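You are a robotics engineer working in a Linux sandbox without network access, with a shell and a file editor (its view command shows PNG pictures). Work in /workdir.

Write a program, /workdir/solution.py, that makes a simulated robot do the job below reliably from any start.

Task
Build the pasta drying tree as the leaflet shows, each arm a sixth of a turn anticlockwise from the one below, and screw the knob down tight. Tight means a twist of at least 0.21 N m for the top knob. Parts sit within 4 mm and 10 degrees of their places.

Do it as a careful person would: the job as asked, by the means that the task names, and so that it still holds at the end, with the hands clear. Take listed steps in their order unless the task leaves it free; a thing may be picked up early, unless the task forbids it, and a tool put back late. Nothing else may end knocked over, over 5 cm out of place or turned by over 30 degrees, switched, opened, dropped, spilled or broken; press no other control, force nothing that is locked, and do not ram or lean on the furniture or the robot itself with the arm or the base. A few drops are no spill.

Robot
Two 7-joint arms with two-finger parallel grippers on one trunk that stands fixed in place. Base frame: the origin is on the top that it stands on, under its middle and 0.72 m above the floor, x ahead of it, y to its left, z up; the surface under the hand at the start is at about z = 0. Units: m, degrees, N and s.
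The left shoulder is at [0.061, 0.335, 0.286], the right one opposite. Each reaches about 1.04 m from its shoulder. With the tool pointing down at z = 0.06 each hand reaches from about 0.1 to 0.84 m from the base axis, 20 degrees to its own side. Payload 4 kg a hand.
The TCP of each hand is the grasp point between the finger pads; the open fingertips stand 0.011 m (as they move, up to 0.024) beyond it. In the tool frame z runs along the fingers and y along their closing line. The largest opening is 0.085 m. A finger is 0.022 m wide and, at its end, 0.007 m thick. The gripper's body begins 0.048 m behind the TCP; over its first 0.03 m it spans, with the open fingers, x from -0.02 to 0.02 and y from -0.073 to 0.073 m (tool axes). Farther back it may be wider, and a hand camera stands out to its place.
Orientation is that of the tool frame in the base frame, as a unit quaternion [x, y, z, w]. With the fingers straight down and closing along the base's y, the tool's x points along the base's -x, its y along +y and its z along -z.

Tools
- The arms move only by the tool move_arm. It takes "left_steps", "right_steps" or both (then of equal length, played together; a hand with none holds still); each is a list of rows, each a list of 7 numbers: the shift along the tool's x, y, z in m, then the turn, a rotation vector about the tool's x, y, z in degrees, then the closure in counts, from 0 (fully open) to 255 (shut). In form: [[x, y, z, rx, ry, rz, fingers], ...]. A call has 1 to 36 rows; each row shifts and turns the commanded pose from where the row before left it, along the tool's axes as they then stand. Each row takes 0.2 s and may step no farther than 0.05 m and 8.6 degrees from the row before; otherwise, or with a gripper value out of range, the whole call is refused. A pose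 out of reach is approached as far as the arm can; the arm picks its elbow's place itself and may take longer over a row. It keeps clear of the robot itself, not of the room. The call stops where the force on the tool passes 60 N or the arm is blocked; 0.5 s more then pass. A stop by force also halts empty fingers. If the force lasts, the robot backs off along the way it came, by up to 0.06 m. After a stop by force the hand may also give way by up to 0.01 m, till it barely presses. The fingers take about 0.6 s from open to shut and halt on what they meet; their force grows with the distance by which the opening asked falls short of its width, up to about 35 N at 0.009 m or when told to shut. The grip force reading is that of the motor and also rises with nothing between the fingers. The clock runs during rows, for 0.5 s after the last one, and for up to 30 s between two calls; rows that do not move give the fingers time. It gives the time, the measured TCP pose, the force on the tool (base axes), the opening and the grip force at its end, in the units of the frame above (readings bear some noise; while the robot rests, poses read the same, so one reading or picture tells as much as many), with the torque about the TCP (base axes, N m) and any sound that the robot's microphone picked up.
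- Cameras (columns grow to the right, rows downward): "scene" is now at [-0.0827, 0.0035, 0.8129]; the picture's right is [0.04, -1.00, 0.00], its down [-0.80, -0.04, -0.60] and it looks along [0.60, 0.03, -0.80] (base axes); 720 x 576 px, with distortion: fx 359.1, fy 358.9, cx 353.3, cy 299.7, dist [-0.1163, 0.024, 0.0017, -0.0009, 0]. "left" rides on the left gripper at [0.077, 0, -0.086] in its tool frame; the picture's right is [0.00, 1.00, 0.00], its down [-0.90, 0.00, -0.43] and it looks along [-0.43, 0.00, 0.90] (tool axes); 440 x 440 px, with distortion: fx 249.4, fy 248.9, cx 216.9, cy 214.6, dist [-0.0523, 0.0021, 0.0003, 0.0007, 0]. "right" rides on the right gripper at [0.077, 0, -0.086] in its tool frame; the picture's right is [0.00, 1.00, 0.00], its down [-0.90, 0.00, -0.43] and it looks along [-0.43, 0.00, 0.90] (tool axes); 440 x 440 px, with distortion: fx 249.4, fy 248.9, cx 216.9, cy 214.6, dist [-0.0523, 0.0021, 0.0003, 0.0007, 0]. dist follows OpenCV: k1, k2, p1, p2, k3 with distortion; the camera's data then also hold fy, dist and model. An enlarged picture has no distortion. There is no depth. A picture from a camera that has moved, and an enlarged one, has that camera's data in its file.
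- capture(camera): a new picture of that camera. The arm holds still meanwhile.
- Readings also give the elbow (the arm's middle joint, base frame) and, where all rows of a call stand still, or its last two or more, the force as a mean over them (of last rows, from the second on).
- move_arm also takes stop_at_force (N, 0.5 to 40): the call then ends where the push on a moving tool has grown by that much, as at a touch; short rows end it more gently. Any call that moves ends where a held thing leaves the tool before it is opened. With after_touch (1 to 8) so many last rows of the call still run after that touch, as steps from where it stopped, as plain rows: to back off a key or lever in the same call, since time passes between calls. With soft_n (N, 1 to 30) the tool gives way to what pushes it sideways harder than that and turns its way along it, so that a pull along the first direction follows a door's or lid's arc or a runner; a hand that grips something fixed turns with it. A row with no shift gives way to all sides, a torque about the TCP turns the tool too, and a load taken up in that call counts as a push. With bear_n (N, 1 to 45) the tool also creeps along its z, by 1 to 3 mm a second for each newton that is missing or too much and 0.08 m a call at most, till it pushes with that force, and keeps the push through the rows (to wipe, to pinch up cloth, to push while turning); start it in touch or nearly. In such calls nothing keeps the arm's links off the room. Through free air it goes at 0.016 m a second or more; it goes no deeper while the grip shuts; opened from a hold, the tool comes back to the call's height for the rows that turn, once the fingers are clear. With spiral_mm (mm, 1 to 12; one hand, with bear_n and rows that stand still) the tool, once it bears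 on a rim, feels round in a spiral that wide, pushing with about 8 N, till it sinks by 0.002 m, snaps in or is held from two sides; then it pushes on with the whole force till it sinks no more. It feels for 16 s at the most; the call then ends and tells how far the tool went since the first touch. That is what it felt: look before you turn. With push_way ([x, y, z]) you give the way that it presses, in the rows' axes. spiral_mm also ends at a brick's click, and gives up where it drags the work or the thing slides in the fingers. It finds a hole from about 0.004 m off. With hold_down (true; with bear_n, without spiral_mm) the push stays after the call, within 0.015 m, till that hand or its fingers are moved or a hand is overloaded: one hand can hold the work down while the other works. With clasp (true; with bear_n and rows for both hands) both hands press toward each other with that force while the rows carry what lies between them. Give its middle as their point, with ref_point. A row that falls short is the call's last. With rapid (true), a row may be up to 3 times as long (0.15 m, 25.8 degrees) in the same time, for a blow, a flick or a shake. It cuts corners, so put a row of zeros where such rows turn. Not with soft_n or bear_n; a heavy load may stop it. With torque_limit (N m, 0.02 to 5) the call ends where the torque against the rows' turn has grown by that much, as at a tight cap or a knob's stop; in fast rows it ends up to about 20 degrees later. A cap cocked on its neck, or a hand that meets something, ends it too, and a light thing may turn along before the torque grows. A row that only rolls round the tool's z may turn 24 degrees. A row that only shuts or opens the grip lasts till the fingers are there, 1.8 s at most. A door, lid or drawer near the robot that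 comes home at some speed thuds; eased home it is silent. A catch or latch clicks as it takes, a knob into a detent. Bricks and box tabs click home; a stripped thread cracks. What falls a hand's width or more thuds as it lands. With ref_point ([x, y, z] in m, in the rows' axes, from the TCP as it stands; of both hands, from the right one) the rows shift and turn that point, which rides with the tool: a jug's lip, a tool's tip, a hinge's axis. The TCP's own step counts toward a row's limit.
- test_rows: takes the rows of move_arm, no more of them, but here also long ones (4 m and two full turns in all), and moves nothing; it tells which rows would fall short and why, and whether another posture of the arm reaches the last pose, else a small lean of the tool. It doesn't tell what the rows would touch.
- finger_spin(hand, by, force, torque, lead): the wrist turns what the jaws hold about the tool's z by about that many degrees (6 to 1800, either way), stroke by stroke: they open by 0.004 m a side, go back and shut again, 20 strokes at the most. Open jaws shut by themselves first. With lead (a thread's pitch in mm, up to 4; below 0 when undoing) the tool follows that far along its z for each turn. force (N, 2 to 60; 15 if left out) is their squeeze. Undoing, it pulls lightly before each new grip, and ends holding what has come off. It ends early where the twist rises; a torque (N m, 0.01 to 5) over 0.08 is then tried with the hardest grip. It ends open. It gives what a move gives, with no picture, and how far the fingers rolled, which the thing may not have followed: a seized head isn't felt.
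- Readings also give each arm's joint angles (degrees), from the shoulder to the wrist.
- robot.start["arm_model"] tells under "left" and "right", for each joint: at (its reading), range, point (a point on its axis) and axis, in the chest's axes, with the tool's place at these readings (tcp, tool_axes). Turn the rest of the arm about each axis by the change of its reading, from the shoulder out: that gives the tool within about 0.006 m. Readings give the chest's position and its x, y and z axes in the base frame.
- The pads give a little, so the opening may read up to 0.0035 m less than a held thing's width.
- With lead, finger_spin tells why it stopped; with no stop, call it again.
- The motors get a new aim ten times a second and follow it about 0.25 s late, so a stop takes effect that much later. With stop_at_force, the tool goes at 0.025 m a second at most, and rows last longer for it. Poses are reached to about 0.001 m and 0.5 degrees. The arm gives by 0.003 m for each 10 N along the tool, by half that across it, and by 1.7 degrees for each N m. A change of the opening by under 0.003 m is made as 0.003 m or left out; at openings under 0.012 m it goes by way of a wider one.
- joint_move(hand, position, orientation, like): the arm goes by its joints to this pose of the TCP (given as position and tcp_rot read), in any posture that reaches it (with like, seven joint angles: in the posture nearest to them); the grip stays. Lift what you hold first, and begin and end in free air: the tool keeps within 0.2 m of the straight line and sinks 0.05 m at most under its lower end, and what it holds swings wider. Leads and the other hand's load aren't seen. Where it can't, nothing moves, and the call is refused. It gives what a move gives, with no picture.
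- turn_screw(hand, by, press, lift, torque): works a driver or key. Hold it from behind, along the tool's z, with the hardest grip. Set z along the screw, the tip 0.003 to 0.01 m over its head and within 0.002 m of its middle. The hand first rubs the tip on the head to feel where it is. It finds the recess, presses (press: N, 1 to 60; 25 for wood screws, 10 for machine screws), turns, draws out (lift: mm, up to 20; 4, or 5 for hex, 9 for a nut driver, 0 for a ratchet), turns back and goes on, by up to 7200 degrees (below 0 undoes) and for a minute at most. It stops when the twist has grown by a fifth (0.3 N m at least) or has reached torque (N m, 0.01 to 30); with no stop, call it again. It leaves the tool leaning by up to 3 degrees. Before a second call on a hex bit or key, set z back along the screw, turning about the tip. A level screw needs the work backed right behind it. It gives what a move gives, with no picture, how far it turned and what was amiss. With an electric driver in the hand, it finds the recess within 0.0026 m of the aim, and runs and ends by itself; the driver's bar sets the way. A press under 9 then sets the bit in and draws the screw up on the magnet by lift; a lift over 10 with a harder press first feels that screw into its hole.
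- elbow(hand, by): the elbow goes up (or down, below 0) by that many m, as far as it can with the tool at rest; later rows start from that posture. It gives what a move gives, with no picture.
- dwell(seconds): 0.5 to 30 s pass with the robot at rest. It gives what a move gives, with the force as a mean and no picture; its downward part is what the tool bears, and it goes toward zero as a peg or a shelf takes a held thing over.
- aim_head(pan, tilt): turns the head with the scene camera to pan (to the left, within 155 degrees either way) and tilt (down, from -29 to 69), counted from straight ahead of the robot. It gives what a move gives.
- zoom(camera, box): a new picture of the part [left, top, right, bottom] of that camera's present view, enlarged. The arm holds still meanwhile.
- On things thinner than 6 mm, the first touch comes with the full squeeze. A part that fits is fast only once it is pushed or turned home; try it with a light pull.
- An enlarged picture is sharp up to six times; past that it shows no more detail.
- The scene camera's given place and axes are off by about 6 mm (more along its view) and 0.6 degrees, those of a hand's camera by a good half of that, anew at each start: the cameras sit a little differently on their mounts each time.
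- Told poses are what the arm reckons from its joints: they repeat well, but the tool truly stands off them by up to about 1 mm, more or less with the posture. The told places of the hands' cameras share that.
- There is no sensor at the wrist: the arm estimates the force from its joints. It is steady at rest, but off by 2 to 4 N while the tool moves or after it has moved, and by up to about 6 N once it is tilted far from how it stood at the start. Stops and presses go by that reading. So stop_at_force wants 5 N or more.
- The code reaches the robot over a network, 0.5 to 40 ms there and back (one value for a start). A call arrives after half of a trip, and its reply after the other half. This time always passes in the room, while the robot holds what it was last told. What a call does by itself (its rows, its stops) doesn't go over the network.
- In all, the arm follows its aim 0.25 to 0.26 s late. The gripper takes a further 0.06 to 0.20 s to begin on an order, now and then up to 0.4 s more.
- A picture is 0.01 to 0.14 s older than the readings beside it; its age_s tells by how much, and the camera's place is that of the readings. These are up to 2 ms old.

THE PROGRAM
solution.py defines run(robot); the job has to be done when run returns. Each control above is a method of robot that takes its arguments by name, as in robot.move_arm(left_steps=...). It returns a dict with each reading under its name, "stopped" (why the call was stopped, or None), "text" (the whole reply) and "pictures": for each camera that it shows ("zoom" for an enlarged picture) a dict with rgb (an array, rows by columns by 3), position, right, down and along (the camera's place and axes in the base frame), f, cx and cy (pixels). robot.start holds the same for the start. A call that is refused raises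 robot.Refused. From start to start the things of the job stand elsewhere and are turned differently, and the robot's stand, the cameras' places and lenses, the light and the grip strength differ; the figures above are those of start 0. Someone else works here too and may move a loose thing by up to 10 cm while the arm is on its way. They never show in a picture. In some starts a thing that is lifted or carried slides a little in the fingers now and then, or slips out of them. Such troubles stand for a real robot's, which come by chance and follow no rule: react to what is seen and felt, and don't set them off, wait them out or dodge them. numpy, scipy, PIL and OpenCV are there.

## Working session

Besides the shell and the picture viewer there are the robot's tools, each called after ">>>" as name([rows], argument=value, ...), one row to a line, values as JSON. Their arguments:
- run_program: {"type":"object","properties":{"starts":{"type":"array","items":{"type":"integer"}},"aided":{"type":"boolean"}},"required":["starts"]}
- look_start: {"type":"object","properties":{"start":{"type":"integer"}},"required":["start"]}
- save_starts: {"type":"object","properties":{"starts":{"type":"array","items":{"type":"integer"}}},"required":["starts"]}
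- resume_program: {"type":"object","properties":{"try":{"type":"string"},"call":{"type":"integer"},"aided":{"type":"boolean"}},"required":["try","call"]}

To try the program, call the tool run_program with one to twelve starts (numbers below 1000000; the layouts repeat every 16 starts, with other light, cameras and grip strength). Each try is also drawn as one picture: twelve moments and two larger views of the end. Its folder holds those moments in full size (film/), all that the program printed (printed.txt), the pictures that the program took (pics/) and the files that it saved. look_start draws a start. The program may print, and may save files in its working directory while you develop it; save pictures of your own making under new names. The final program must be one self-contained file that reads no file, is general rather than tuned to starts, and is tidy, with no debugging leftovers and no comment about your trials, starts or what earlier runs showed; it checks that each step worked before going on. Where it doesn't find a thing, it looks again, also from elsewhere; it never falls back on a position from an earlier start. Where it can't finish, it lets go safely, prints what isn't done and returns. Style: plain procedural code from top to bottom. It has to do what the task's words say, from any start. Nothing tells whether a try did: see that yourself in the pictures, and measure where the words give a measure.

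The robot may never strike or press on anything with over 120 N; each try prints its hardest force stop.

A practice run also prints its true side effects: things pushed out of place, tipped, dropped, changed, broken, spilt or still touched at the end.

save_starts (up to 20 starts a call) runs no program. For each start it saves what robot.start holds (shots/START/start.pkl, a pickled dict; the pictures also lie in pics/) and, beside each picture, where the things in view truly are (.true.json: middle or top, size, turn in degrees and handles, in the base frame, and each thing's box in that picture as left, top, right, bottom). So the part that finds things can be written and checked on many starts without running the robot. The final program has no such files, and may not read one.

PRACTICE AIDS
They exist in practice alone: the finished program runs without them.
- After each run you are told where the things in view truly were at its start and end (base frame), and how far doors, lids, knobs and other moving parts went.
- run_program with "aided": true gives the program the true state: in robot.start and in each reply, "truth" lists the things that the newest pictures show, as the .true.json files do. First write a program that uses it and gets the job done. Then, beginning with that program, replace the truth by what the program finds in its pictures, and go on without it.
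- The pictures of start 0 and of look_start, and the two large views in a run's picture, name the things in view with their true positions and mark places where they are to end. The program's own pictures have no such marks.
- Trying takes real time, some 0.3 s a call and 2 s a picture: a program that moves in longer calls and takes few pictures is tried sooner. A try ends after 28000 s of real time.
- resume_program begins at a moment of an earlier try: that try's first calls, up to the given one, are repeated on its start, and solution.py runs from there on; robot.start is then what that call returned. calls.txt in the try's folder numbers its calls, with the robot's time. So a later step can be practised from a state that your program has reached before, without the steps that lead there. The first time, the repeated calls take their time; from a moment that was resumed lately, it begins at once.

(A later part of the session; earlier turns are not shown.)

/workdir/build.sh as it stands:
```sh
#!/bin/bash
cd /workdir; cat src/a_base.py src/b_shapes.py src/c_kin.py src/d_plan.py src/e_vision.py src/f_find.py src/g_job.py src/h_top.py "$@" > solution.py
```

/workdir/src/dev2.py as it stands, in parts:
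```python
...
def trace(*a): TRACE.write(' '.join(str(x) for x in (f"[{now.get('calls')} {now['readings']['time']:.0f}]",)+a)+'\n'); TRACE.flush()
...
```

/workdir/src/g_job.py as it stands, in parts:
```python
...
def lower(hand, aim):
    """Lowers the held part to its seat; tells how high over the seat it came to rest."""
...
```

```bash
cd /workdir && cat src/g_job.py
```

```text
# ---------------------------------------------------------------- gripping

ROD = turn(Y, 90)
ALL_ROUND = np.arange(0, 360, 15)
SIDEWAYS = (-105, -90, -75, 75, 90, 105)
HEX_ROUND = np.arange(0, 360, 30)
PEG_IN_VIEW = (-78, -66, -88, -55)
# A grip: its width; the sections that it may close on; its azimuths (None for any) and tilts from the
# section's axis; where the section's middle lies on the pads, across them and back from their tips.
# A part's first grip is the one to fit it with: the camera sees part and seat together and the hand
# stays clear of the tree. The others serve to pick it up and pass it to the other hand.
GRIPS = {
    "column": [(0.030, shift(z=[0.058, 0.05, 0.066]), None, PEG_IN_VIEW, 0, 0.008),
               (0.030, shift(z=[0.1, 0.015]), None, SIDEWAYS, 0, 0.008)],
    "spindle": [(0.013, shift(z=[0.062, 0.05, 0.075]), HEX_ROUND, PEG_IN_VIEW, 0, 0.008),
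                (0.013, shift(z=[0.11, 0.09, 0.14]), HEX_ROUND, SIDEWAYS, 0, 0.006)],
    "arm": [(0.028, [np.eye(4), FLIP], (0, 180, 10, -10, 170, 190, 20, -20, 160, 200), (52,), -0.0066, 0.0036),
            (0.010, ROD @ shift(z=[0.1, 0.085, 0.125, 0.06]), None, SIDEWAYS, 0, 0.0048),
            (0.028, shift(z=[0.004]), (0, 180, 20, -20, 160, 200), (0,), 0, 0.0022)],
    "ring": [(0.025, [np.eye(4), FLIP], None, (52,), -0.0066, 0.0036),
             (0.025, [np.eye(4)], None, (0, 180, 20, -20, 160, -160, 90, -90, 60, -60, 120, -120), 0, 0.005),
             (0.025, shift(z=[0.004]), None, (0,), 0, 0.0022)],
    "knob": [(0.032, shift(z=[0.017, 0.029]), None, (0,), 0, 0.007),
             (0.032, shift(z=[0.03]), None, (90, -90, 65, -65, 115, -115), 0, 0.007),
             (0.025, shift(z=[0.006]), None, (180, 160, -160, 90, -90, 115, -115), 0, 0.007)],
}
SLACKS = (0.016, 0.009)    # how much wider than a part the fingers come up to it
BACK = shift(z=-0.08)      # from here the camera looks at a part before the hand moves in


def paths_of(*poses):
    return np.stack(np.broadcast_arrays(*poses), -3).reshape(-1, len(poses), 4, 4)


def grips(grip, part):
    """The tool poses of a grip in the part's frame, each with a cost that grows down the grip's lists."""
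    width, sections, azimuths, tilts, across, back = grip
    poses, costs = [], []
    for k, section in enumerate(sections):
        up = (part @ section)[2]
        turns = np.degrees(np.arctan2(up[1], up[0])) + ALL_ROUND if azimuths is None else np.array(azimuths)
        azimuth, rank = grid(turns, np.arange(len(tilts)))
        poses.append(section @ pointing(azimuth, np.array(tilts)[rank]) @ shift(-across, 0, back - fingertip(width)))
        costs.append(0.2 * k + 0.15 * rank)
    return np.concatenate(poses), np.concatenate(costs)


def regrip(grip, part, wanted):
    """The grip's tool pose, for the part where it is now, that is most like the pose wanted."""
    kind_of_turn = grip[2]
    poses = grips((*grip[:2], np.arange(0, 360, 1) if kind_of_turn is None else kind_of_turn, *grip[3:]), part)[0]
    tools = part @ poses
    unlike = norm((tools - wanted)[:, :3, :3], axis=(1, 2)) + 10 * norm((tools - wanted)[:, :3, 3], axis=1)
    return tools[unlike.argmin()]


def next_seat():
    """The pose in which the next part ends, but for its turn about the axis."""
    return world["built"][0]["pose"] @ shift(z=STEPS[len(world["built"]) - 1][1])


def spindle_tip():
    return world["built"][0]["pose"][2, 3] + 0.290


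def right_way_up(kind, held):
    """Rings and arms are alike on both faces; the face toward the hand is taken as their top."""
    return held @ FLIP if kind in ("ring", "arm") and held[2, 2] > 0 else held


def fitting_path(kind, held, goal):
    """The tool's poses for fitting a part: looking at the seat, over it, half way, seated, drawn back."""
    seated = goal @ inv(held)
    if kind in ("column", "spindle"):
        rise, aside = 0.03, shift(z=0.008)
    else:
        rise = spindle_tip() - goal[..., 2, 3] + (0.004 if kind == "knob" else 0.011)
        ahead = unit(seated[..., :3, 0] * [1, 1, 0])
        side = goal[..., :3, 1] if kind == "arm" else np.cross(Z, ahead)
        side = side * np.where((side * ahead).sum(-1, keepdims=True) < 0, -1, 1)
        aside = pose(place=0.008 * Z - 0.035 * ahead - (0 if kind == "knob" else 0.024) * side)
    over = shift(z=rise) @ seated
    return paths_of(aside @ over, over, shift(z=rise / 2) @ seated, seated, seated @ shift(z=-0.035 if kind == "knob" else -0.07))


def plan_fitting(hand, kind, held, things, start=None):
    """The cheapest way for a hand to fit a part held like this: cost, goal and joint angles."""
    held = right_way_up(kind, held)
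    spins = ALL_ROUND if kind in ("ring", "knob") else np.arange(0, 360, 60)
    lower_arms = [p for p in world["built"] if p["kind"] == "arm"]
    if kind == "arm" and lower_arms:
        spins = np.array([heading(lower_arms[-1]["pose"]) + 60 - heading(next_seat())])
    goals = next_seat() @ turn(Z, spins)
    q, cost = options(hand, fitting_path(kind, held, goals), WIDTH[kind] + SLACKS[1], things, 0.001, start=start)
    return cost.min(), goals[cost.argmin()], q[cost.argmin()]


def fits_from(kind, held):
    """Whether a part sits in the fingers nearly enough as the fitting grip has it."""
    T = inv(right_way_up(kind, held))
    tilt = np.degrees(np.arctan2(T[2, 0], -T[2, 2]))
    if abs(T[2, 1]) > 0.2:
        return False
    if kind in ("column", "spindle"):
        return -95 < tilt < -45 and 0.035 < T[2, 3] < 0.1
    if kind == "knob":
        return abs(tilt) < 6 and norm(held[:2, 3]) < 0.005
    return 46 < tilt < 75 and norm(held[:3, 3] - [-0.005, 0, 0.02]) < 0.009


def onward_costs(hand, kind, poses, things):
    """For tool poses in a part's frame, the cost of fitting the part with that grip."""
    known, costs = {}, []
    for T in poses:
        held = right_way_up(kind, inv(T))
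        key = tuple(np.round(inv(held)[2] if kind in ("ring", "knob") else held.ravel(), 3))
        if key not in known:
            known[key] = plan_fitting(hand, kind, held, things)[0]
        costs.append(known[key])
    return np.array(costs)


def plan_pick(part, grip, slack):
    """The cheapest way to pick a part up with a grip: cost, hand, tool pose and joint angles."""
    kind, things = part["kind"], obstacles(part)
    poses, extra = grips(grip, part["pose"])
    tools = part["pose"] @ poses
    usable = (tools[:, 2, 2] < -0.5) & (abs(tools[:, 2, 1]) < 0.27)
    usable[usable] = hand_room(tools[usable], grip[0], things[:0]) > 0
    poses, tools, extra = poses[usable], tools[usable], extra[usable] + 25 * tools[usable, 2, 1] ** 2
    for T in world["misses"]:
        extra += 5 * np.exp(-norm((tools - T)[:, :3, :3], axis=(1, 2)) ** 2 - (norm((tools - T)[:, :3, 3], axis=1) / 0.03) ** 2)
    best = (np.inf,)
    for hand in HANDS if usable.any() else ():
        q, cost = options(hand, paths_of(tools @ BACK, tools, shift(z=0.09) @ tools), grip[0] + slack, things,
                          0.0005, start=joints(hand))
        cost += extra
        some = np.argsort(cost)[:min(np.isfinite(cost).sum(), 8)]
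        if grip is GRIPS[kind][0]:
            cost[some] += onward_costs(hand, kind, poses[some], things)
        elif (hand == "left") != (kind == "ring"):
            cost[some] += 3
        for i in some:
            if cost[i] < best[0]:
                best = (cost[i], hand, tools[i], q[i])
    return best


def close_on(hand, kind, part, grip, target):
    """Moves the open hand in on a part and shuts it."""
    ready, gap = tool(hand), arms[hand]["asked"]
    settle(hand, target @ shift(z=-0.025))
    glide(hand, target, stop_at_force=10)
    if apart(tool(hand), target)[0] > 0.004:
        glide(hand, ready)
        raise Setback(f"the fingers ran into something at the {kind}")
    set_fingers(hand, SHUT)
    if not max(grip[0] - 0.009, 0.005) < opening(hand) < grip[0] + 0.004:
        set_fingers(hand, max(gap, opening(hand) + 0.004))
        glide(hand, ready)
        raise Setback(f"the fingers did not close on the {kind}")
    arms[hand]["load"] = dict(kind=kind, held=inv(tool(hand)) @ part, gap=opening(hand))


def let_go(hand, slack=SLACKS[0], back=0.07):
    set_fingers(hand, max(opening(hand), arms[hand]["load"]["gap"]) + slack)
    arms[hand]["load"] = None
    glide(hand, tool(hand) @ shift(z=-back), step=0.02)


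def holds(hand):
    return opening(hand) > max(arms[hand]["load"]["gap"] - 0.005, 0.004)


def check_load(hand, view=None):
    """Measures how the part sits in the fingers; gives the score of that."""
    load = arms[hand]["load"]
    kind, expected = load["kind"], tool(hand) @ load["held"]
    if opening(hand) < 0.004:
        raise Setback(f"the {kind} has slipped out of the fingers")
    pads = tool(hand) @ shift(z=0.018)
    view = view or close_up(hand, (pads[:3, 3] + expected[:3, 3]) / 2, 0.05)
    spins = (0, -12, 12, 25) if kind in ("column", "spindle") else (0,)
    found, score = search(view, SHAPES[kind], expected @ turn(Z, spins), 0.005, FREE)
    if score < 0.55:
        swung = pads @ turn(Y, np.arange(-42, 43, 6)) @ inv(pads) @ expected
        found, score = max((found, score), search(view, SHAPES[kind], swung, 0.02, FREE), key=lambda f: f[1])
    if score > 0.35:
        load["held"] = inv(tool(hand)) @ found
    return score


def look_again(hand, part, target):
    """Measures anew, from close by, how a part lies that a hand is about to pick up."""
    kind, T = part["kind"], part["pose"]
    middle = T @ MIDDLES[kind]
    if kind in LONG:
        view = close_up(hand, (middle[:3, 3] + target[:3, 3]) / 2, 0.09)
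        candidates = [(kind, middle @ turn(X, [0, -20, 20]) @ inv(MIDDLES[kind]))]
    else:
        view = close_up(hand, middle[:3, 3], 0.045)
        candidates = [(kind, T[None])] + resting_at(shift(*middle[:2, 3]), [kind])
    score, _, T = identify(view, candidates, 0.012)
    if score < 0.42:
        raise Setback(f"the {kind} is not where it was")
    part["pose"] = T


def pick(kind):
    """Picks up a part of this kind, if it can with the grip that fits it; tells by which hand."""
    parts = sorted((p for p in world["loose"] if p["kind"] == kind),
                   key=lambda p: (misses(p), norm(p["pose"][:2, 3] - next_seat()[:2, 3])))
    choices = [(part, grip, slack) for part in parts for grip in GRIPS[kind] for slack in SLACKS]
    plans = ((choice, plan_pick(*choice)) for choice in choices)
    choice, plan = next(((c, p) for c, p in plans if p[0] < 25), (None, None))
    if not plan:
        for part in parts:
            doubt(part["pose"][:3, 3])
        raise Setback(f"no {kind} is within reach" if parts else f"no {kind} is to be found")
    (part, grip, slack), (_, hand, planned, q) = choice, plan
    set_fingers(hand, grip[0] + slack)
    travel(hand, planned @ BACK, q)
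    before = part["pose"]
    try:
        look_again(hand, part, planned)
        target = regrip(grip, part["pose"], pose(place=(part["pose"] - before)[:3, 3]) @ planned)
        if hand_room(target[None], opening(hand), obstacles(part))[0] > -0.0015 and apart(target, planned)[1] < 20:
            close_on(hand, kind, part["pose"], grip, target)
            world["loose"] = [p for p in world["loose"] if p is not part]
            settle(hand, shift(z=0.09) @ tool(hand))
    except Setback:
        world["misses"].append(planned)
        doubt(planned[:3, 3])
        raise
    if not arms[hand]["load"]:
        raise Setback(f"the {kind} lies otherwise than it seemed")
    if grip is GRIPS[kind][0]:
        check_load(hand)
    return hand


def put_down(hand):
    """Lays what a hand holds on a free spot of the table, turned so that it lies as low as it can."""
    kind, held, body = arms[hand]["load"]["kind"], arms[hand]["load"]["held"], load_of(hand)
    x, y, azimuth, tilt = grid(np.arange(-0.15, 0.11, 0.05), np.arange(-0.5, 0.51, 0.05), np.arange(0, 360, 45),
                               np.arange(-60, 61, 4))
    tools = pose(place=world["middle"] + np.column_stack([x, y, 0 * x])) @ pointing(azimuth, tilt)
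    tools = tools[norm(tools[:, :2, 3] - tool(hand)[:2, 3], axis=1) < 0.35]
    points = carry(tools, body[:, :3])
    under = support(points, -0.015)
    gaps = (points[..., 2] - body[:, 3] - under).min(1)
    costs = 500 * ((points[..., 2] - under).mean(1) - gaps) + 1000 * np.ptp(under, axis=1)
    tools, things = shift(z=-gaps) @ tools, np.vstack([obstacles(), body_of(OTHER[hand])])
    for some in np.array_split(np.argsort(costs)[:4000], 40):
        free = hand_room(shift(z=0.03) @ tools[some], opening(hand), things + [0, 0, 0.03, 0], body) > 0.025
        paths = paths_of(shift(z=0.08) @ tools[some], shift(z=0.003) @ tools[some], tools[some] @ BACK)[free]
        q, cost = options(hand, paths, opening(hand) + SLACKS[0], things, 0.0, start=joints(hand)) if free.any() else (0, [np.inf])
        if np.isfinite(min(cost)):
            path = paths[np.argmin(cost)]
            travel(hand, path[0], q[np.argmin(cost)])
            glide(hand, shift(z=-0.006) @ path[1], step=0.01, stop_at_force=7)
            let_go(hand)
            doubt(path[1, :3, 3])
            return
    raise Setback(f"there is no free spot for the {kind}")


def shell_of(hand, slack=0.0):
    """A hand as it stands now, as close-set balls."""
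    shell = hand_balls(opening(hand) + slack, 0.004)
    return balls(carry(tool(hand), shell[:, :3]), shell[:, 3])


def plan_meeting(giver, grip):
    """Where the other hand can take the giver's part: cost, both tool poses and both sets of joint angles."""
    taker, load = OTHER[giver], arms[giver]["load"]
    kind, holding = load["kind"], inv(load["held"])
    poses, extra = grips(grip, tool(giver) @ load["held"])
    room = hand_room(shift(z=1) @ tool(giver) @ load["held"] @ poses, grip[0] + SLACKS[1], shell_of(giver, SLACKS[1]) + [0, 0, 1, 0])
    poses, extra = poses[room > 0.003], (extra + 100 * np.maximum(0.02 - room, 0))[room > 0.003]
    if grip is GRIPS[kind][0]:
        extra += onward_costs(taker, kind, poses, obstacles())
    poses, extra = poses[np.isfinite(extra)], extra[np.isfinite(extra)]
    if not len(poses):
        return (np.inf,)
    random = np.random.default_rng(0)
    count = 3000
    which = random.integers(len(poses), size=count)
    places = world["middle"] * [1, 1, 0] + random.uniform([-0.1, -0.4, 0.14], [0.15, 0.4, 0.4], (count, 3))
    parts = pose(Rotation.random(count, random_state=0).as_matrix(), places)
    gives, takes = parts @ holding, parts @ poses[which]
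    paths = {giver: paths_of(gives, gives @ BACK), taker: paths_of(takes @ BACK, takes)}
    cost = extra[which] + 4 * places[:, 2] + 1.5 * (gives[:, 2, 2] + takes[:, 2, 2])
    some = np.flatnonzero((gives[:, 2, 2] < 0.3) & (takes[:, 2, 2] < 0.3))
    for hand in HANDS:
        q, awkward = postures(hand, paths[hand][some])
        cost[some] += (awkward + abs(q[:, :, 0] - joints(hand)).max(-1) / 70).min(1)
        some = some[np.isfinite(cost[some])]
    things = obstacles()
    for i in some[np.argsort(cost[some])][:80]:
        give, clear = options(giver, paths[giver][[i]], opening(giver), things, 0.04, load_of(giver), joints(giver))
        if np.isfinite(clear[0]):
            links = balls(link_points(forward(giver, give[0, 0])[1]), LINK_RADII)
            take, clear = options(taker, paths[taker][[i]], grip[0], np.vstack([things, links]), 0.04, None, joints(taker))
            if np.isfinite(clear[0]):
                return cost[i], gives[i], takes[i], give[0], take[0]
    return (np.inf,)


def hand_over(giver):
    """Passes a part to the other hand, if it can into the grip that fits it; tells that hand."""
    taker, kind = OTHER[giver], arms[giver]["load"]["kind"]
    for grip in GRIPS[kind]:
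        plan = plan_meeting(giver, grip)
        if np.isfinite(plan[0]):
            break
    else:
        raise Setback(f"the hands can't meet to pass the {kind}")
    _, gives, takes, giver_joints, taker_joints = plan
    wanted = inv(gives) @ takes
    travel(giver, gives, giver_joints)
    set_fingers(taker, grip[0] + SLACKS[0])
    travel(taker, tool(giver) @ wanted @ BACK, taker_joints)
    target, reach = tool(giver) @ wanted, 0.09 if kind in LONG else 0.045
    if check_load(giver, close_up(taker, (2 * target[:3, 3] + tool(giver)[:3, 3]) / 3, reach)) < 0.35:
        raise Setback(f"the {kind} can't be made out in the other hand")
    part = tool(giver) @ arms[giver]["load"]["held"]
    found = regrip(grip, part, target)
    distance, angle = apart(found, target)
    if distance > 0.025 or angle > 20 or hand_room(found[None], opening(taker), shell_of(giver))[0] < 0:
        raise Setback(f"the {kind} has shifted in the fingers")
    close_on(taker, kind, part, grip, found)
    let_go(giver)
    check_load(taker)
    return taker


# ---------------------------------------------------------------- fitting

def move_tree(change):
    for part in world["built"]:
        part["pose"] = change @ part["pose"]


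def sight_seat(hand, kind, goal):
    """Sees the held part and its seat in one picture; gives the goal as corrected by it, and the pose to aim at."""
    below, held = world["built"][-1], tool(hand) @ arms[hand]["load"]["held"]
    if kind in ("column", "spindle"):
        view = close_up(hand, held[:3, 3] - 0.012 * Z, 0.042)
        seen, score = search(view, SHAPES[below["kind"]], below["pose"][None], 0.01, (0.003, 0.0015, 0.7, 4))
        mouth = carry(seen, np.array([[0, 0, 0.115 * (kind == "spindle")]]))[0]
    else:
        spindle = world["built"][2]["pose"]
        view = close_up(hand, (held[:3, 3] + carry(spindle, 0.165 * Z[None])[0]) / 2, 0.045)
        seen, score = search(view, SHAPES["tip"], spindle[None], 0.012, (0.004, 0.0007, 0.5, 3))
        mouth = carry(seen, 0.17 * Z[None])[0]
    if score < 0.35:
        world["tree in doubt"] = True
        raise Setback(f"the seat of the {kind} can't be made out")
    if check_load(hand, view) < 0.35 or not fits_from(kind, arms[hand]["load"]["held"]):
        raise Setback(f"the {kind} has shifted in the fingers")
    spin = wrap(heading(seen) - heading(goal), 60) * (kind not in ("ring", "knob"))
    found = upright([*mouth[:2], goal[2, 3]], heading(goal) + spin * (kind == "column"))
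    move_tree(found @ inv(goal))
    return found, found @ turn(Z, spin / 2 * (kind != "column"))


def lower(hand, aim):
    """Lowers the held part to its seat; tells how high over the seat it came to rest."""
    held = arms[hand]["load"]["held"]
    for height in (max((tool(hand) @ held)[2, 3] - aim[2, 3] - 0.03, 0), -0.002):
        if not holds(hand) or glide(hand, shift(z=height) @ aim @ inv(held), step=0.005, stop_at_force=9):
            break
    return (tool(hand) @ held)[2, 3] - aim[2, 3]


def look_on_tree(hand, kind, aim, heights):
    """Looks for a part on the tree, at these heights over its seat; gives its pose or None."""
    view = close_up(hand, aim[:3, 3] + np.mean(heights) * Z, 0.04 + np.ptp(heights) / 2)
    outer = [s for s in SHAPES[kind] if not s["hole"]]
    guesses = shift(z=heights) @ aim
    found, score = max((search(v, outer, guesses, 0.004, (0.002, 0.003, 5, 8)) for v in (view, halved(view))),
                       key=lambda f: f[1])
    return found if score > 0.45 and norm(found[:2, 3] - aim[:2, 3]) < 0.007 else None


def fit_part(hand, goal, q):
    """Puts the held part on its seat and lets go of it; the knob it keeps hold of."""
    load = arms[hand]["load"]
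    kind = load["kind"]
    load["held"] = right_way_up(kind, load["held"])
    travel(hand, fitting_path(kind, load["held"], goal)[0, 0], q)
    goal, aim = sight_seat(hand, kind, goal)
    _, over, _, seated, drawn_back = fitting_path(kind, load["held"], aim)[0]
    rise = over[2, 3] - seated[2, 3]
    try:
        settle(hand, over)
    except Setback:
        if holds(hand):
            raise
    for _ in range(3):
        rest = lower(hand, aim)
        if holds(hand) and rest > max(rise - 0.027, 0.008):
            glide(hand, over, step=0.01)
            raise Setback(f"the {kind} does not go on")
        if holds(hand) and kind == "knob":
            return goal
        let_go(hand, SLACKS[1], norm(drawn_back[:3, 3] - seated[:3, 3]))
        found = look_on_tree(hand, kind, aim, np.arange(max(rest, 0), max(rest - 0.04, -0.001), -0.006))
        if found is None:
            glide(hand, drawn_back)
            found = look_on_tree(hand, kind, aim, np.arange(0, np.clip(rest, 0.001, 0.05), 0.006))
        if found is None:
            break
        if found[2, 3] - goal[2, 3] < 0.006 and kind != "knob":
            return goal
        target = regrip(GRIPS[kind][0], found, shift(z=found[2, 3] - goal[2, 3]) @ seated)
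        glide(hand, target @ inv(seated) @ drawn_back)
        close_on(hand, kind, found, GRIPS[kind][0], target)
    doubt(goal[:3, 3])
    raise Setback(f"the {kind} is not on its seat")


def add_next_part():
    """Gets the next part into the grip that fits it, and fits it."""
    kind = STEPS[len(world["built"]) - 1][0]
    hand = next((h for h in HANDS if arms[h]["load"]), None) or pick(kind)
    for _ in range(4):
        held = arms[hand]["load"]["held"]
        if fits_from(kind, held):
            cost, goal, q = plan_fitting(hand, kind, held, obstacles(), joints(hand))
            if np.isfinite(cost):
                world["built"].append(dict(kind=kind, pose=fit_part(hand, goal, q)))
                return
        hand = hand_over(hand)
    raise Setback(f"neither hand can fit the {kind}")
```

```bash
cd /workdir && cat src/h_top.py src/dev.py src/dev2.py off.py fake.py lv.py
```

```text
# ---------------------------------------------------------------- the knob

def spin_knob(hand, by, torque):
    """Turns the knob with the fingers, clockwise by that many degrees; tells whether the torque was reached."""
    reply = note(now["robot"].finger_spin(hand=hand, by=by, force=15, torque=torque, lead=1 if by > 0 else -1))
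    arms[hand].update(aim=None, asked=opening(hand), load=None)
    return "rose to the torque" in (reply["stopped"] or "")


def see_knob(hand):
    """The knob's pose on the spindle; raises Setback if it is not there."""
    seat = world["built"][-1]["pose"]
    found = look_on_tree(hand, "knob", seat, np.array([0, 0.003, 0.006]))
    if found is None:
        world["built"].pop()
        doubt(seat[:3, 3])
        raise Setback("the knob is not on the spindle")
    return found


def grip_knob():
    """Takes hold of the knob on the spindle from above; tells with which hand."""
    knob, grip = world["built"][-1], GRIPS["knob"][0]
    tools = knob["pose"] @ grips(grip, knob["pose"])[0][:len(ALL_ROUND)]
    paths = paths_of(tools @ shift(z=-0.035), tools)
    plans = {hand: options(hand, paths, OPEN, obstacles(knob), 0.001, start=joints(hand)) for hand in HANDS}
    hand = min(HANDS, key=lambda h: plans[h][1].min())
    q, cost = plans[hand]
    if not np.isfinite(cost.min()):
        raise Setback("no hand reaches the knob")
    set_fingers(hand, OPEN)
    travel(hand, paths[cost.argmin(), 0], q[cost.argmin()])
    found = upright(see_knob(hand)[:3, 3], heading(knob["pose"]))
    set_fingers(hand, grip[0] + SLACKS[0])
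    close_on(hand, "knob", found, grip, found @ inv(knob["pose"]) @ tools[cost.argmin()])
    return hand


def leave_knob(hand):
    arms[hand]["load"] = None
    set_fingers(hand, OPEN)
    glide(hand, tool(hand) @ shift(z=-0.035), step=0.02)


def screw_knob():
    """Screws the knob down till the twist is well over what is asked, and sees that it is down."""
    cocked = False
    for _ in range(3):
        hand = next((h for h in HANDS if arms[h]["load"]), None) or grip_knob()
        if cocked:
            spin_knob(hand, -540, 0.4)
        tight = any(spin_knob(hand, 1080, 0.25) for _ in range(4))
        if tight:
            spin_knob(hand, 90, 0.31)
        leave_knob(hand)
        cocked = tight and see_knob(hand)[2, 3] - world["built"][-1]["pose"][2, 3] > 0.003
        if tight and not cocked:
            world["tight"] = True
            return
    raise Setback("the knob does not screw down tight")


def arm_offsets():
    """How far each drying arm that shows from above is turned from its place."""
    view = whole_view(hover(world["built"][-1]["pose"][:3, 3], 0.13))
    offsets = []
    for part in world["built"][3:-1:2]:
        guesses = part["pose"] @ turn(Z, np.arange(-15, 16, 1.5))
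        T, score = search(view, SHAPES["arm"][2:], guesses, 0.002, (0.001, 0.002, 0.5, 10))
        if score > 0.5 and unhidden(view, carry(T, np.outer([0.06, 0.11, 0.16], X))).all():
            offsets.append(wrap(heading(T) - heading(part["pose"])))
    return offsets


def true_up():
    """Tightening takes up the play of the hexagons; this turns the tree back to the middle of it."""
    for _ in range(3):
        offsets = arm_offsets()
        off = (max(offsets) + min(offsets)) / 2 if len(offsets) > 1 else 0
        if not 2.5 < abs(off) < 15:
            return
        hand = grip_knob()
        rows = [[0, 0, 0, 0, 0, float(off) / 8, counts(SHUT)]] * 8
        note(now["robot"].move_arm(**{hand + "_steps": rows}, torque_limit=0.1))
        arms[hand]["aim"] = None
        leave_knob(hand)


# ---------------------------------------------------------------- the job

def get_bearings():
    """Calibrates the hands' cameras and finds the layout, from other places if need be."""
    for tries_left in range(3, -1, -1):
        try:
            for hand in HANDS:
                calibrate(hand)
            return find_layout()
        except Setback:
            if not tries_left:
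                raise
            for hand, outward in zip(HANDS, (0.07, -0.07)):
                glide(hand, shift(y=outward, z=0.03) @ tool(hand) @ turn(Z, 25))


def find_tree():
    """Finds out whether the foot still stands where it did."""
    place = world["built"][0]["pose"][:3, 3]
    if len(world["built"]) == 1:
        world["built"].clear()
        return doubt(place)
    view = whole_view(hover(place * [1, 1, 0], 0.45))
    colour, marks, yaws, least = LOOKS[0][:4]
    for vote, mark in scan([view], colour, marks, yaws, place, 0.15, 0.0025, robot_balls())[:1]:
        if vote > least and norm(mark[:2, 3] - place[:2]) > 0.008:
            move_tree(shift(*(mark[:2, 3] - place[:2])))


def take_stock():
    """Finds out what the hands still hold, and where all the other parts are."""
    for hand in HANDS:
        if arms[hand]["load"]:
            set_fingers(hand, SHUT)
            arms[hand]["load"]["gap"] = opening(hand)
            if not holds(hand):
                arms[hand]["load"] = None
                doubt(tool(hand)[:3, 3])
        get_clear(hand)
    if world.pop("tree in doubt", False):
        find_tree()
    survey()
    if not world["built"]:
        raise Setback("the foot is not to be found")


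def empty_hands():
    for hand in HANDS:
        if arms[hand]["load"] and holds(hand):
            put_down(hand)


def persist(step):
    """Tries a step till it works, taking stock after each setback."""
    for setbacks in range(9):
        try:
            if setbacks or not world["built"]:
                take_stock()
            if setbacks in (4, 7):
                empty_hands()
                survey()
            return step()
        except Setback as setback:
            print(f"Setback: {setback}.")
            last = setback
    raise last


def clear_away():
    """Lays down what the hands hold and takes them away from the tree."""
    for hand in HANDS:
        try:
            get_clear(hand)
            if arms[hand]["load"]:
                put_down(hand)
            if world["built"]:
                tree = np.vstack([bulk(part["kind"], part["pose"]) for part in world["built"]])
                make_way(hand, tree + [0, 0, 0, 0.04])
        except Setback as setback:
            print(f"The {hand} hand stays where it is: {setback}.")


def run(robot):
    now["robot"] = robot
    note(robot.start)
    learn_arms(robot.start)
    world.update(loose=[], built=[], misses=[], doubts=[], tight=False)
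    try:
        get_bearings()
        while not world["tight"]:
            persist(add_next_part if len(world["built"]) <= len(STEPS) else screw_knob)
        persist(true_up)
        print("The tree is built and its knob is tight.")
    except Setback as setback:
        left = [kind for kind, _ in STEPS[max(len(world["built"]) - 1, 0):]]
        print(f"Not done, because {setback}. Still to fit: {', '.join(left) or 'nothing'}. "
              f"The knob is {'' if world['tight'] else 'not '}tight.")
    if "fixed" in world:
        clear_away()
# ======== development aids
import pickle, time, copy, os
np.set_printoptions(precision=4, suppress=True, linewidth=200, legacy='1.25')
LOG = []; STATES = {}; CALLS = []
class Proxy:
    def __init__(s, robot, first=0):
        s.robot = robot; s.start = robot.start; s.Refused = robot.Refused; now['calls'] = first
    def __getattr__(s, name):
        def call(**k):
            STATES[now['calls']] = pickle.dumps((world, arms, s.start if not STATES else None))
            try: r = getattr(s.robot, name)(**k)
            except s.Refused as e:
                trace('refused', name, str(e)[:100]); CALLS.append((None, name, k, str(e))); raise
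            now['calls'] += 1
            if r.get('truth'): now['truth'] = r['truth']
            CALLS.append((now['calls'], name, k, {a: b for a, b in r.items() if a != 'pictures'}))
            if r.get('sound'): trace('SOUND', r.get('sound'))
            if r.get('stopped') and 'as much as was asked' not in r['stopped']: trace('STOP', name, r['stopped'][:150])
            return r
        return call
def resume(robot):
    """Restores the state of an earlier try if this run was resumed from one."""
    if robot.start['time'] < 0.2 or not os.path.exists('/workdir/resume.txt'): return None
    run, call = open('/workdir/resume.txt').read().split()
    S = pickle.load(open(f'/workdir/runs/{run}/states.pkl', 'rb'))
    w, a, _ = pickle.loads(S[int(call)]); world.update(w); arms.update(a)
    p = Proxy(robot, int(call)); p.start = pickle.loads(S[min(S)])[2]
    now['robot'] = p; note(robot.start)
    if 'readings' not in now: now['readings'] = p.move_arm(left_steps=[[0] * 6 + [counts(arms['left']['asked'])]])
    return p
_zoom = zoom
def zoom(camera, box):
    v = _zoom(camera, box); v['id'] = len(LOG)
    LOG.append({k: v[k] for k in ('rgb', 'hand', 'told', 'pose', 'f', 'centre', 'hands')}); LOG[-1].update(fits=[], time=now['readings']['time'], truth=now.get('truth'), call=now.get('calls'))
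    return v
def kind_of(shape):
    return next((k for k, s in SHAPES.items() if s is shape), None)
_search = search
def search(v, shape, guesses, radius, give):
    T, s = _search(v, shape, guesses, radius, give)
    if 'id' in v: LOG[v['id']]['fits'].append(dict(kind=kind_of(shape), T=T, score=s, guesses=guesses, radius=radius, give=give))
    return T, s
def say(hand, tag=''):
    r = now['readings']
    extra = [l for l in r['text'].split('\n') if l and not l.startswith(('left_', 'right_', 'chest', 'head', 'time', 'left joints', 'right joints'))]
    print(f"  [{now.get('calls')}] {r['time']}", tag, hand, r[hand + '_position'], 'F', r[hand + '_force'], 'M', r[hand + '_torque'], 'gap', r[hand + '_finger_gap'], r['stopped'] or '', extra or '')
def show(T):
    return '%s lean %.1f head %.1f' % ((T[:3, 3] * 1000).round(1), lean(T), heading(T))
def save():
    pickle.dump(LOG, open('log.pkl', 'wb')); pickle.dump(STATES, open('states.pkl', 'wb')); pickle.dump(CALLS, open('calls.pkl', 'wb'))

# ======== development wrappers
import traceback
def trace(*a): TRACE.write(' '.join(str(x) for x in (f"[{now.get('calls')} {now['readings']['time']:.0f}]",)+a)+'\n'); TRACE.flush()
TRACE=open('trace.txt','w')
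def wrapfn(name,after):
    f=globals()[name]
    def g(*a,**k):
        try: r=f(*a,**k)
        except Setback as e:
            if not getattr(e,'told',0): trace('!!',name,e); e.told=1
            raise
        t=after(r,*a,**k)
        if t: trace(name,t)
        return r
    globals()[name]=g
def _ident(r,view,c,radius):
    LOG[view['id']]['fits'].append(dict(kind=r[1],T=r[2],score=r[0])); LOG[view['id']].update(cands=c,radius=radius,mats=list(world['mats']),built=copy.deepcopy(world['built']),wood=world['wood'])
    return '#%d %.2f %s %s'%(view['id'],r[0],r[1],show(r[2]) if r[1] else '')
wrapfn('identify',_ident)
wrapfn('hover',lambda r,spot,*a:'%s %s'%(r,spot.round(2)))
wrapfn('close_on',lambda r,h,k,p,g,t:'%s %s grip %d gap %.4f toolz %s F %s'%(h,k,[x is g for x in GRIPS[k]].index(True),opening(h),t[:3,2].round(2),now['readings'][h+'_force']))
wrapfn('check_load',lambda r,h,v=None:'#%d %s %.2f %s'%(len(LOG)-1,h,r,show(inv(arms[h]['load']['held']))))
wrapfn('sight_seat',lambda r,h,k,g:'#%d %s tip %.2f moved %s aim %.1f'%(len(LOG)-1,k,LOG[-1]['fits'][0]['score'],show(inv(g)@r[0]),heading(r[1])-heading(r[0])))
wrapfn('lower',lambda r,h,a:'%s rest %.1f gap %.4f F %s %s'%(h,r*1000,opening(h),now['readings'][h+'_force'],(now['readings']['stopped'] or '')[:60]))
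wrapfn('look_on_tree',lambda r,h,k,a,hs:'#%d %s %.2f %s'%(len(LOG)-1,k,max(f['score'] for f in LOG[-1]['fits']),None if r is None else show(inv(a)@r)))
wrapfn('spin_knob',lambda r,h,by,tq:'%s %s %s'%(by,tq,[l for l in now['readings']['text'].split('\n') if l.startswith(('fingers','stopped','strokes'))]))
wrapfn('arm_offsets',lambda r:'#%d %s'%(len(LOG)-1,np.round(r,1)))
wrapfn('add_next_part',lambda r:'=== %d %s cpu %d'%(len(world['built'])-1,world['built'][-1]['kind'],time.process_time()))
for n in ('put_down','find_tree','hand_over','survey'): wrapfn(n,lambda r,*a:'done')
for n in ('pick','travel','fit_part','screw_knob','settle'): wrapfn(n,lambda r,*a:None)
_run=run
def run(robot):
    try:
        if resume(robot):
            try:
                world.update(tight=world.get('tight',False)); take_stock()
                while not world['tight']: persist(add_next_part if len(world['built'])<=len(STEPS) else screw_knob)
                persist(true_up)
            except Setback as e: print('Not done',e)
            clear_away()
        else: _run(Proxy(robot))
    except Exception: print(traceback.format_exc()[-900:])
    finally: save()
# offline helpers
import pickle,json,glob,sys,types
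def load(*extra):
    return ''.join(open('/workdir/src/'+f).read() for f in ('a_base.py','b_shapes.py','c_kin.py','d_plan.py','e_vision.py','f_find.py')+extra)
def start_of(n): return pickle.load(open(f'/workdir/shots/{n}/start.pkl','rb'))
# kinematic stand-in for the robot, for planning checks
class Fake:
    class Refused(Exception): pass
    def __init__(s,start):
        s.start=start; s.r={k:v for k,v in start.items() if k not in('pictures',)}; s.r['text']=''; s.r['stopped']=None; s.n=0; s.warn=[]
    def put(s,h,q,T):
        s.r=dict(s.r); s.r[h+'_joint angles']=list(q); s.r[h+'_position']=T[:3,3].round(4).tolist(); s.r[h+'_tcp_rot']=Rotation.from_matrix(T[:3,:3]).as_quat().tolist()
    def joint_move(s,hand,position,orientation,like):
        s.r['time']+=round(abs(np.array(like)-joints(hand)).max()/20+.6,1)
        s.put(hand,like,pose(Rotation.from_quat(orientation).as_matrix(),position)); return s.r
    def move_arm(s,left_steps=None,right_steps=None,**how):
        h,rows=('left',left_steps) if left_steps else ('right',right_steps)
        T=tool(h); q=joints(h)
        for r in rows: T=T@nudge(np.array([*r[:3],*np.radians(r[3:6])]))
        q=exact(h,q,T)
        if spare(h,q)<3: print('   !!! limit',h,q.round())
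        s.put(h,q,T); s.r['time']+=round(.5+.2*len(rows),1)
        g=(1-rows[-1][6]/255)*.085
        s.r[h+'_finger_gap']=max(g,s.width) if g<.001 else g
        return s.r
# view logged pictures with fits: lv.py run cols scale ids...
import sys,pickle
src=''.join(open('src/'+f).read() for f in ('a_base.py','b_shapes.py','c_kin.py','d_plan.py','e_vision.py','f_find.py')); exec(src)
from lm import mont
def restore(l):
    return with_gradients(l)
def draw(v,kind,T,im,col=(255,0,0)):
    p,t=outline(v,SHAPES[kind],T,350)
    for u in project(v,carry(T,p)): cv2.circle(im,tuple(np.round(u*16).astype(int)),11,col,-1,cv2.LINE_AA,4)
if __name__=='__main__':
    L=pickle.load(open(sys.argv[1]+'/log.pkl','rb'))
    ids=[]
    for a in sys.argv[4:]:
        ids+=list(range(int(a.split(':')[0]),min(len(L),int(a.split(':')[1])))) if ':' in a else [int(a)%len(L)]
    ids=ids or range(len(L)); ims=[];lab=[]
    for i in ids:
        im=L[i]['rgb'].copy(); t=str(i)
        for k,f in enumerate(L[i]['fits']):
            if f['kind'] and (len(L[i]['fits'])<4 or f['score']>0.4): draw(L[i],f['kind'],f['T'],im,[(255,0,0),(0,255,0),(255,0,255)][k%3]); t+=' %s %.2f'%(f['kind'][:3],f['score'])
        ims.append(im); lab.append(t)
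    mont(ims,int(sys.argv[2]),'tmp/a.png',float(sys.argv[3]),lab)
```

```bash
cd /workdir && cat > chk.py <<'EOF'
import symtable,builtins,sys,re
src=open('solution.py').read()
top=symtable.symtable(src,'s','exec')
G={s.get_name() for s in top.get_symbols() if s.is_assigned() or s.is_imported() or s.is_namespace()}
used=set()
def walk(t):
    for s in t.get_symbols():
        if s.is_referenced() and (s.is_global() or t is top):
            used.add(s.get_name())
            if s.get_name() not in G and not hasattr(builtins,s.get_name()): print('undefined',s.get_name(),'in',t.get_name())
        if t is not top and t.get_type()=='function' and s.is_local() and s.is_assigned() and not s.is_referenced() and s.get_name()!='_' and not any(s.get_name() in [x.get_name() for x in c.get_symbols()] for c in t.get_children()): print('unused local',s.get_name(),'in',t.get_name())
        if t is not top and s.is_local() and s.get_name() in G: print('shadow',s.get_name(),'in',t.get_name())
    for c in t.get_children(): walk(c)
walk(top)
print('unused',G-used-{'run'})
print('long lines',[i+1 for i,l in enumerate(src.split('\n')) if len(l)>125])
for m in re.finditer(r'(\n+)# -----',src):
    if len(m.group(1))!=3: print('blank lines before section at',src[:m.end()].count('\n')+1,len(m.group(1)))
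EOF
./build.sh && python3 chk.py; grep -rho "sound[^,]*" runs/008*/printed.txt runs/013*/printed.txt | sort | uniq -c | head; ls runs | tail -20
```

```text
shadow x in shift
shadow y in shift
shadow a in turn
shadow x in nudge
shadow tilt in pointing
shadow a in lathe
unused local corner in lathe
unused local normal in lathe
unused local one in lathe
unused local two in lathe
shadow k in lathe
shadow x in inside
shadow y in inside
shadow a in hoop
shadow a in hand_boxes
unused local w in pad_edges
shadow x in pad_edges
shadow y in pad_edges
shadow x in error
shadow a in way_room
shadow a in clear
shadow a in swing
shadow a in make_way
shadow a in travel
shadow x in travel
shadow tilt in fit
unused local gx in edge_maps
unused local gy in edge_maps
shadow a in edge_maps
unused local scale in search
shadow x in stencil
shadow y in stencil
unused local x in scan
shadow x in scan
unused local y in scan
shadow y in scan
shadow k in scan
shadow y in leaflet_marks
shadow y in find_layout
shadow k in genexpr
unused local base in resting_at
shadow tilt in hover
shadow x in survey
shadow y in survey
unused local view in survey
shadow k in grips
shadow tilt in fits_from
unused local held in put_down
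shadow x in put_down
shadow y in put_down
shadow tilt in put_down
unused {'lean'}
long lines [1222, 1271, 1396, 1418]
011_start0
012_start0
013_start0
014_start0
015_start0
015_start1
015_start2
015_start3
015_start4
015_start5
015_start6
015_start7
016_start1
016_start12
016_start13
016_start6
017_start17
017_start22
017_start28
017_start29
```

```bash
cd /workdir && python3 - <<'EOF'
s=open('src/dev.py').read()
s=s.replace("""            if r.get('sound'): trace('SOUND', r.get('sound'))
""","""            for l in r.get('text', '').split('\\n'):
                if any(w in l.lower() for w in ('sound', 'thud', 'heard', 'click', 'crack', 'microphone')): trace('SOUND', l[:150], [x for x in r if 'sound' in x])
""")
open('src/dev.py','w').write(s)
EOF
rm -f resume.txt; ./build.sh src/dev.py src/dev2.py && python3 -c "import solution" ; rm -f trace.txt
```

```text
(no output)
```

>>> run_program(starts=[32,33,38,45])

```text
start 32: the program ran to its end; ended at 878 s after 452 calls; force stops 0; side effects: none; picture: runs/018_start32/film.png
truly, at the start (base frame, m): pasta tree foot middle [0.594, 0.147, 0.027], turned 100.0 degrees; wooden column middle [0.504, 0.311, 0.023], turned 90.0 degrees; hex spindle middle [0.5, 0.38, 0.022], turned 90.0 degrees; drying arm middle [0.599, -0.334, 0.007], turned 1.0 degrees; spacer ring middle [0.623, 0.541, 0.012], turned -74.0 degrees; drying arm middle [0.515, -0.255, 0.015], turned -3.0 degrees; spacer ring middle [0.564, 0.53, 0.015], turned 104.0 degrees; drying arm middle [0.551, -0.214, 0.015], turned 177.0 degrees; spacer ring middle [0.621, 0.424, 0.015], turned 35.0 degrees; drying arm middle [0.52, -0.169, 0.015], turned -3.0 degrees; spacer ring middle [0.374, 0.413, 0.015], turned 180.0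 degrees; drying arm middle [0.556, -0.128, 0.015], turned 177.0 degrees; spacer ring middle [0.544, 0.467, 0.015], turned -136.0 degrees; drying arm middle [0.525, -0.083, 0.015], turned -3.0 degrees; top knob middle [0.627, 0.487, 0.027], turned 71.0 degrees; spindle board middle [0.501, 0.405, 0.012], turned 90.0 degrees
truly, at the end (base frame, m): pasta tree foot middle [0.594, 0.147, 0.027], turned 100.0 degrees; wooden column middle [0.594, 0.147, 0.098], turned -139.0 degrees; hex spindle middle [0.594, 0.147, 0.243], turned 162.0 degrees; drying arm middle [0.536, 0.103, 0.319], turned -143.0 degrees; spacer ring middle [0.595, 0.147, 0.305], turned -139.0 degrees; drying arm middle [0.528, 0.178, 0.291], turned 156.0 degrees; spacer ring middle [0.595, 0.147, 0.277], turned 65.0 degrees; drying arm middle [0.585, 0.22, 0.263], turned 97.0 degrees; spacer ring middle [0.594, 0.148, 0.193], turned 23.0 degrees; drying arm middle [0.649, 0.195, 0.235], turned 41.0 degrees; spacer ring middle [0.594, 0.147, 0.249], turned 160.0 degrees; drying arm middle [0.664, 0.124, 0.207], turned -19.0 degrees; spacer ring middle [0.594, 0.147, 0.221], turned -149.0 degrees; drying arm middle [0.609, 0.076, 0.179], turned -78.0 degrees; top knob middle [0.594, 0.147, 0.344], turned -14.0 degrees; arm board middle [0.536, -0.191, 0.004], turned 87.0 degrees
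The tree is built and its knob is tight.

start 33: the program ran to its end; ended at 859 s after 450 calls; force stops 0; side effects: none; picture: runs/018_start33/film.png
truly, at the start (base frame, m): pasta tree foot middle [0.45, 0.075, 0.027], turned 90.0 degrees; wooden column middle [0.48, 0.296, 0.023], turned 90.0 degrees; hex spindle middle [0.475, 0.365, 0.022], turned 90.0 degrees; drying arm middle [0.528, -0.358, 0.013], turned 169.0 degrees; spacer ring middle [0.329, 0.281, 0.012], turned -24.0 degrees; drying arm middle [0.468, -0.29, 0.015], turned -3.0 degrees; spacer ring middle [0.532, 0.249, 0.011], turned 13.0 degrees; drying arm middle [0.504, -0.249, 0.015], turned 177.0 degrees; spacer ring middle [0.345, 0.352, 0.015], turned -19.0 degrees; drying arm middle [0.473, -0.204, 0.015], turned -3.0 degrees; spacer ring middle [0.601, 0.536, 0.007], turned -172.0 degrees; drying arm middle [0.639, -0.135, 0.013], turned 58.0 degrees; spacer ring middle [0.33, 0.472, 0.013], turned 48.0 degrees; drying arm middle [0.482, -0.141, 0.015], turned 10.0 degrees; top knob middle [0.572, 0.471, 0.027], turned -90.0 degrees; arm board middle [0.488, -0.226, 0.004], turned 87.0 degrees
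truly, at the end (base frame, m): pasta tree foot middle [0.45, 0.075, 0.027], turned 90.0 degrees; wooden column middle [0.45, 0.075, 0.098], turned 149.0 degrees; hex spindle middle [0.45, 0.075, 0.243], turned 152.0 degrees; drying arm middle [0.385, 0.042, 0.291], turned -153.0 degrees; spacer ring middle [0.451, 0.075, 0.221], turned 63.0 degrees; drying arm middle [0.388, 0.113, 0.263], turned 149.0 degrees; spacer ring middle [0.45, 0.074, 0.193], turned 173.0 degrees; drying arm middle [0.449, 0.148, 0.235], turned 90.0 degrees; spacer ring middle [0.45, 0.075, 0.249], turned 9.0 degrees; drying arm middle [0.515, 0.042, 0.179], turned -27.0 degrees; spacer ring middle [0.45, 0.076, 0.305], turned 92.0 degrees; drying arm middle [0.512, 0.114, 0.207], turned 32.0 degrees; spacer ring middle [0.45, 0.075, 0.277], turned -122.0 degrees; drying arm middle [0.449, 0.002, 0.319], turned -91.0 degrees; top knob middle [0.45, 0.075, 0.345], turned -164.0 degrees; arm board middle [0.488, -0.226, 0.004], turned 87.0 degrees
Setback: the arm is not where it was.
Setback: the fingers did not close on the ring.
Setback: the ring has shifted in the fingers.
The tree is built and its knob is tight.

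start 38: the program ran to its end; ended at 1105 s after 948 calls; force stops 0; side effects: none; picture: runs/018_start38/film.png
truly, at the start (base frame, m): pasta tree foot middle [0.465, 0.028, 0.027], turned 80.0 degrees; wooden column middle [0.499, 0.19, 0.023], turned 88.0 degrees; hex spindle middle [0.497, 0.259, 0.022], turned 88.0 degrees; drying arm middle [0.57, -0.48, 0.014], turned -174.0 degrees; spacer ring middle [0.328, 0.147, 0.007], turned 95.0 degrees; drying arm middle [0.336, -0.48, 0.013], turned 165.0 degrees; spacer ring middle [0.632, 0.263, 0.015], turned -130.0 degrees; drying arm middle [0.483, -0.381, 0.015], turned -180.0 degrees; spacer ring middle [0.464, 0.399, 0.015], turned -110.0 degrees; drying arm middle [0.449, -0.338, 0.015], turned 0.0 degrees; spacer ring middle [0.589, 0.42, 0.011], turned 148.0 degrees; drying arm middle [0.598, -0.235, 0.013], turned 93.0 degrees; spacer ring middle [0.598, 0.196, 0.015], turned 5.0 degrees; drying arm middle [0.449, -0.252, 0.015], turned 0.0 degrees; top knob middle [0.338, 0.324, 0.015], turned 88.0 degrees; arm board middle [0.466, -0.359, 0.004], turned 90.0 degrees
truly, at the end (base frame, m): pasta tree foot middle [0.465, 0.028, 0.027], turned 80.0 degrees; wooden column middle [0.465, 0.029, 0.098], turned 19.0 degrees; hex spindle middle [0.497, 0.259, 0.022], turned 88.0 degrees; drying arm middle [0.57, -0.48, 0.014], turned -174.0 degrees; spacer ring middle [0.328, 0.147, 0.007], turned 95.0 degrees; drying arm middle [0.336, -0.48, 0.013], turned 165.0 degrees; spacer ring middle [0.632, 0.263, 0.015], turned -130.0 degrees; drying arm middle [0.483, -0.381, 0.015], turned -180.0 degrees; spacer ring middle [0.464, 0.4, 0.015], turned -110.0 degrees;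 drying arm middle [0.449, -0.338, 0.015], turned 0.0 degrees; spacer ring middle [0.589, 0.42, 0.012], turned 148.0 degrees; drying arm middle [0.598, -0.235, 0.013], turned 93.0 degrees; spacer ring middle [0.598, 0.196, 0.015], turned 5.0 degrees; drying arm middle [0.449, -0.252, 0.015], turned 0.0 degrees; top knob middle [0.338, 0.324, 0.015], turned 88.0 degrees
Setback: the column is not on its seat.
Setback: no column is to be found.
Setback: no column is to be found.
Setback: no column is to be found.
Setback: no column is to be found.
Setback: no column is to be found.
Setback: no column is to be found.
Setback: the column is not where it was.
Setback: no column is to be found.
Not done, because no column is to be found. Still to fit: column, spindle, arm, ring, arm, ring, arm, ring, arm, ring, arm, ring, arm, knob. The knob is not tight.

start 45: the program ran to its end; ended at 1298 s after 1142 calls; force stops 0; side effects: none; picture: runs/018_start45/film.png
truly, at the start (base frame, m): pasta tree foot middle [0.274, 0.267, 0.027], turned -109.0 degrees; wooden column middle [0.247, 0.481, 0.023], turned 95.0 degrees; hex spindle middle [0.236, 0.549, 0.022], turned 95.0 degrees; drying arm middle [0.19, -0.224, 0.007], turned 177.0 degrees; spacer ring middle [0.253, 0.619, 0.015], turned -139.0 degrees; drying arm middle [0.354, -0.131, 0.014], turned -3.0 degrees; spacer ring middle [0.372, 0.687, 0.012], turned -71.0 degrees; drying arm middle [0.265, -0.076, 0.015], turned -178.0 degrees; spacer ring middle [0.377, 0.616, 0.013], turned 162.0 degrees; drying arm middle [0.229, -0.034, 0.015], turned 2.0 degrees; drying arm middle [0.261, 0.01, 0.015], turned -178.0 degrees; spacer ring middle [0.091, 0.63, 0.015], turned 124.0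 degrees; drying arm middle [0.226, 0.052, 0.015], turned 2.0 degrees; top knob middle [0.027, 0.707, 0.019], turned -144.0 degrees; arm board middle [0.247, -0.055, 0.004], turned 92.0 degrees; spindle board middle [0.235, 0.574, 0.012], turned 95.0 degrees
truly, at the end (base frame, m): pasta tree foot middle [0.274, 0.267, 0.027], turned -109.0 degrees; wooden column middle [0.274, 0.267, 0.098], turned 131.0 degrees; hex spindle middle [0.236, 0.55, 0.022], turned 95.0 degrees; drying arm middle [0.19, -0.224, 0.007], turned 177.0 degrees; spacer ring middle [0.253, 0.62, 0.015], turned -139.0 degrees; drying arm middle [0.354, -0.131, 0.014], turned -3.0 degrees; spacer ring middle [0.372, 0.687, 0.012], turned -71.0 degrees; drying arm middle [0.265, -0.076, 0.015], turned -178.0 degrees; spacer ring middle [0.377, 0.617, 0.013], turned 159.0 degrees; drying arm middle [0.229, -0.034, 0.015], turned 2.0 degrees; drying arm middle [0.261, 0.01, 0.015], turned -178.0 degrees; spacer ring middle [0.091, 0.63, 0.015], turned 124.0 degrees; drying arm middle [0.226, 0.052, 0.015], turned 2.0 degrees; top knob middle [0.027, 0.707, 0.019], turned -144.0 degrees; pasta tree leaflet middle [-0.119, 0.282, 0.133], turned 94.0 degrees
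Setback: the column is not on its seat.
Setback: no column is to be found.
Setback: no column is to be found.
Setback: no column is to be found.
Setback: no column is to be found.
Setback: no column is to be found.
Setback: no column is to be found.
Setback: no column is to be found.
Setback: no column is to be found.
Not done, because no column is to be found. Still to fit: column, spindle, arm, ring, arm, ring, arm, ring, arm, ring, arm, ring, arm, knob. The knob is not tight.
```

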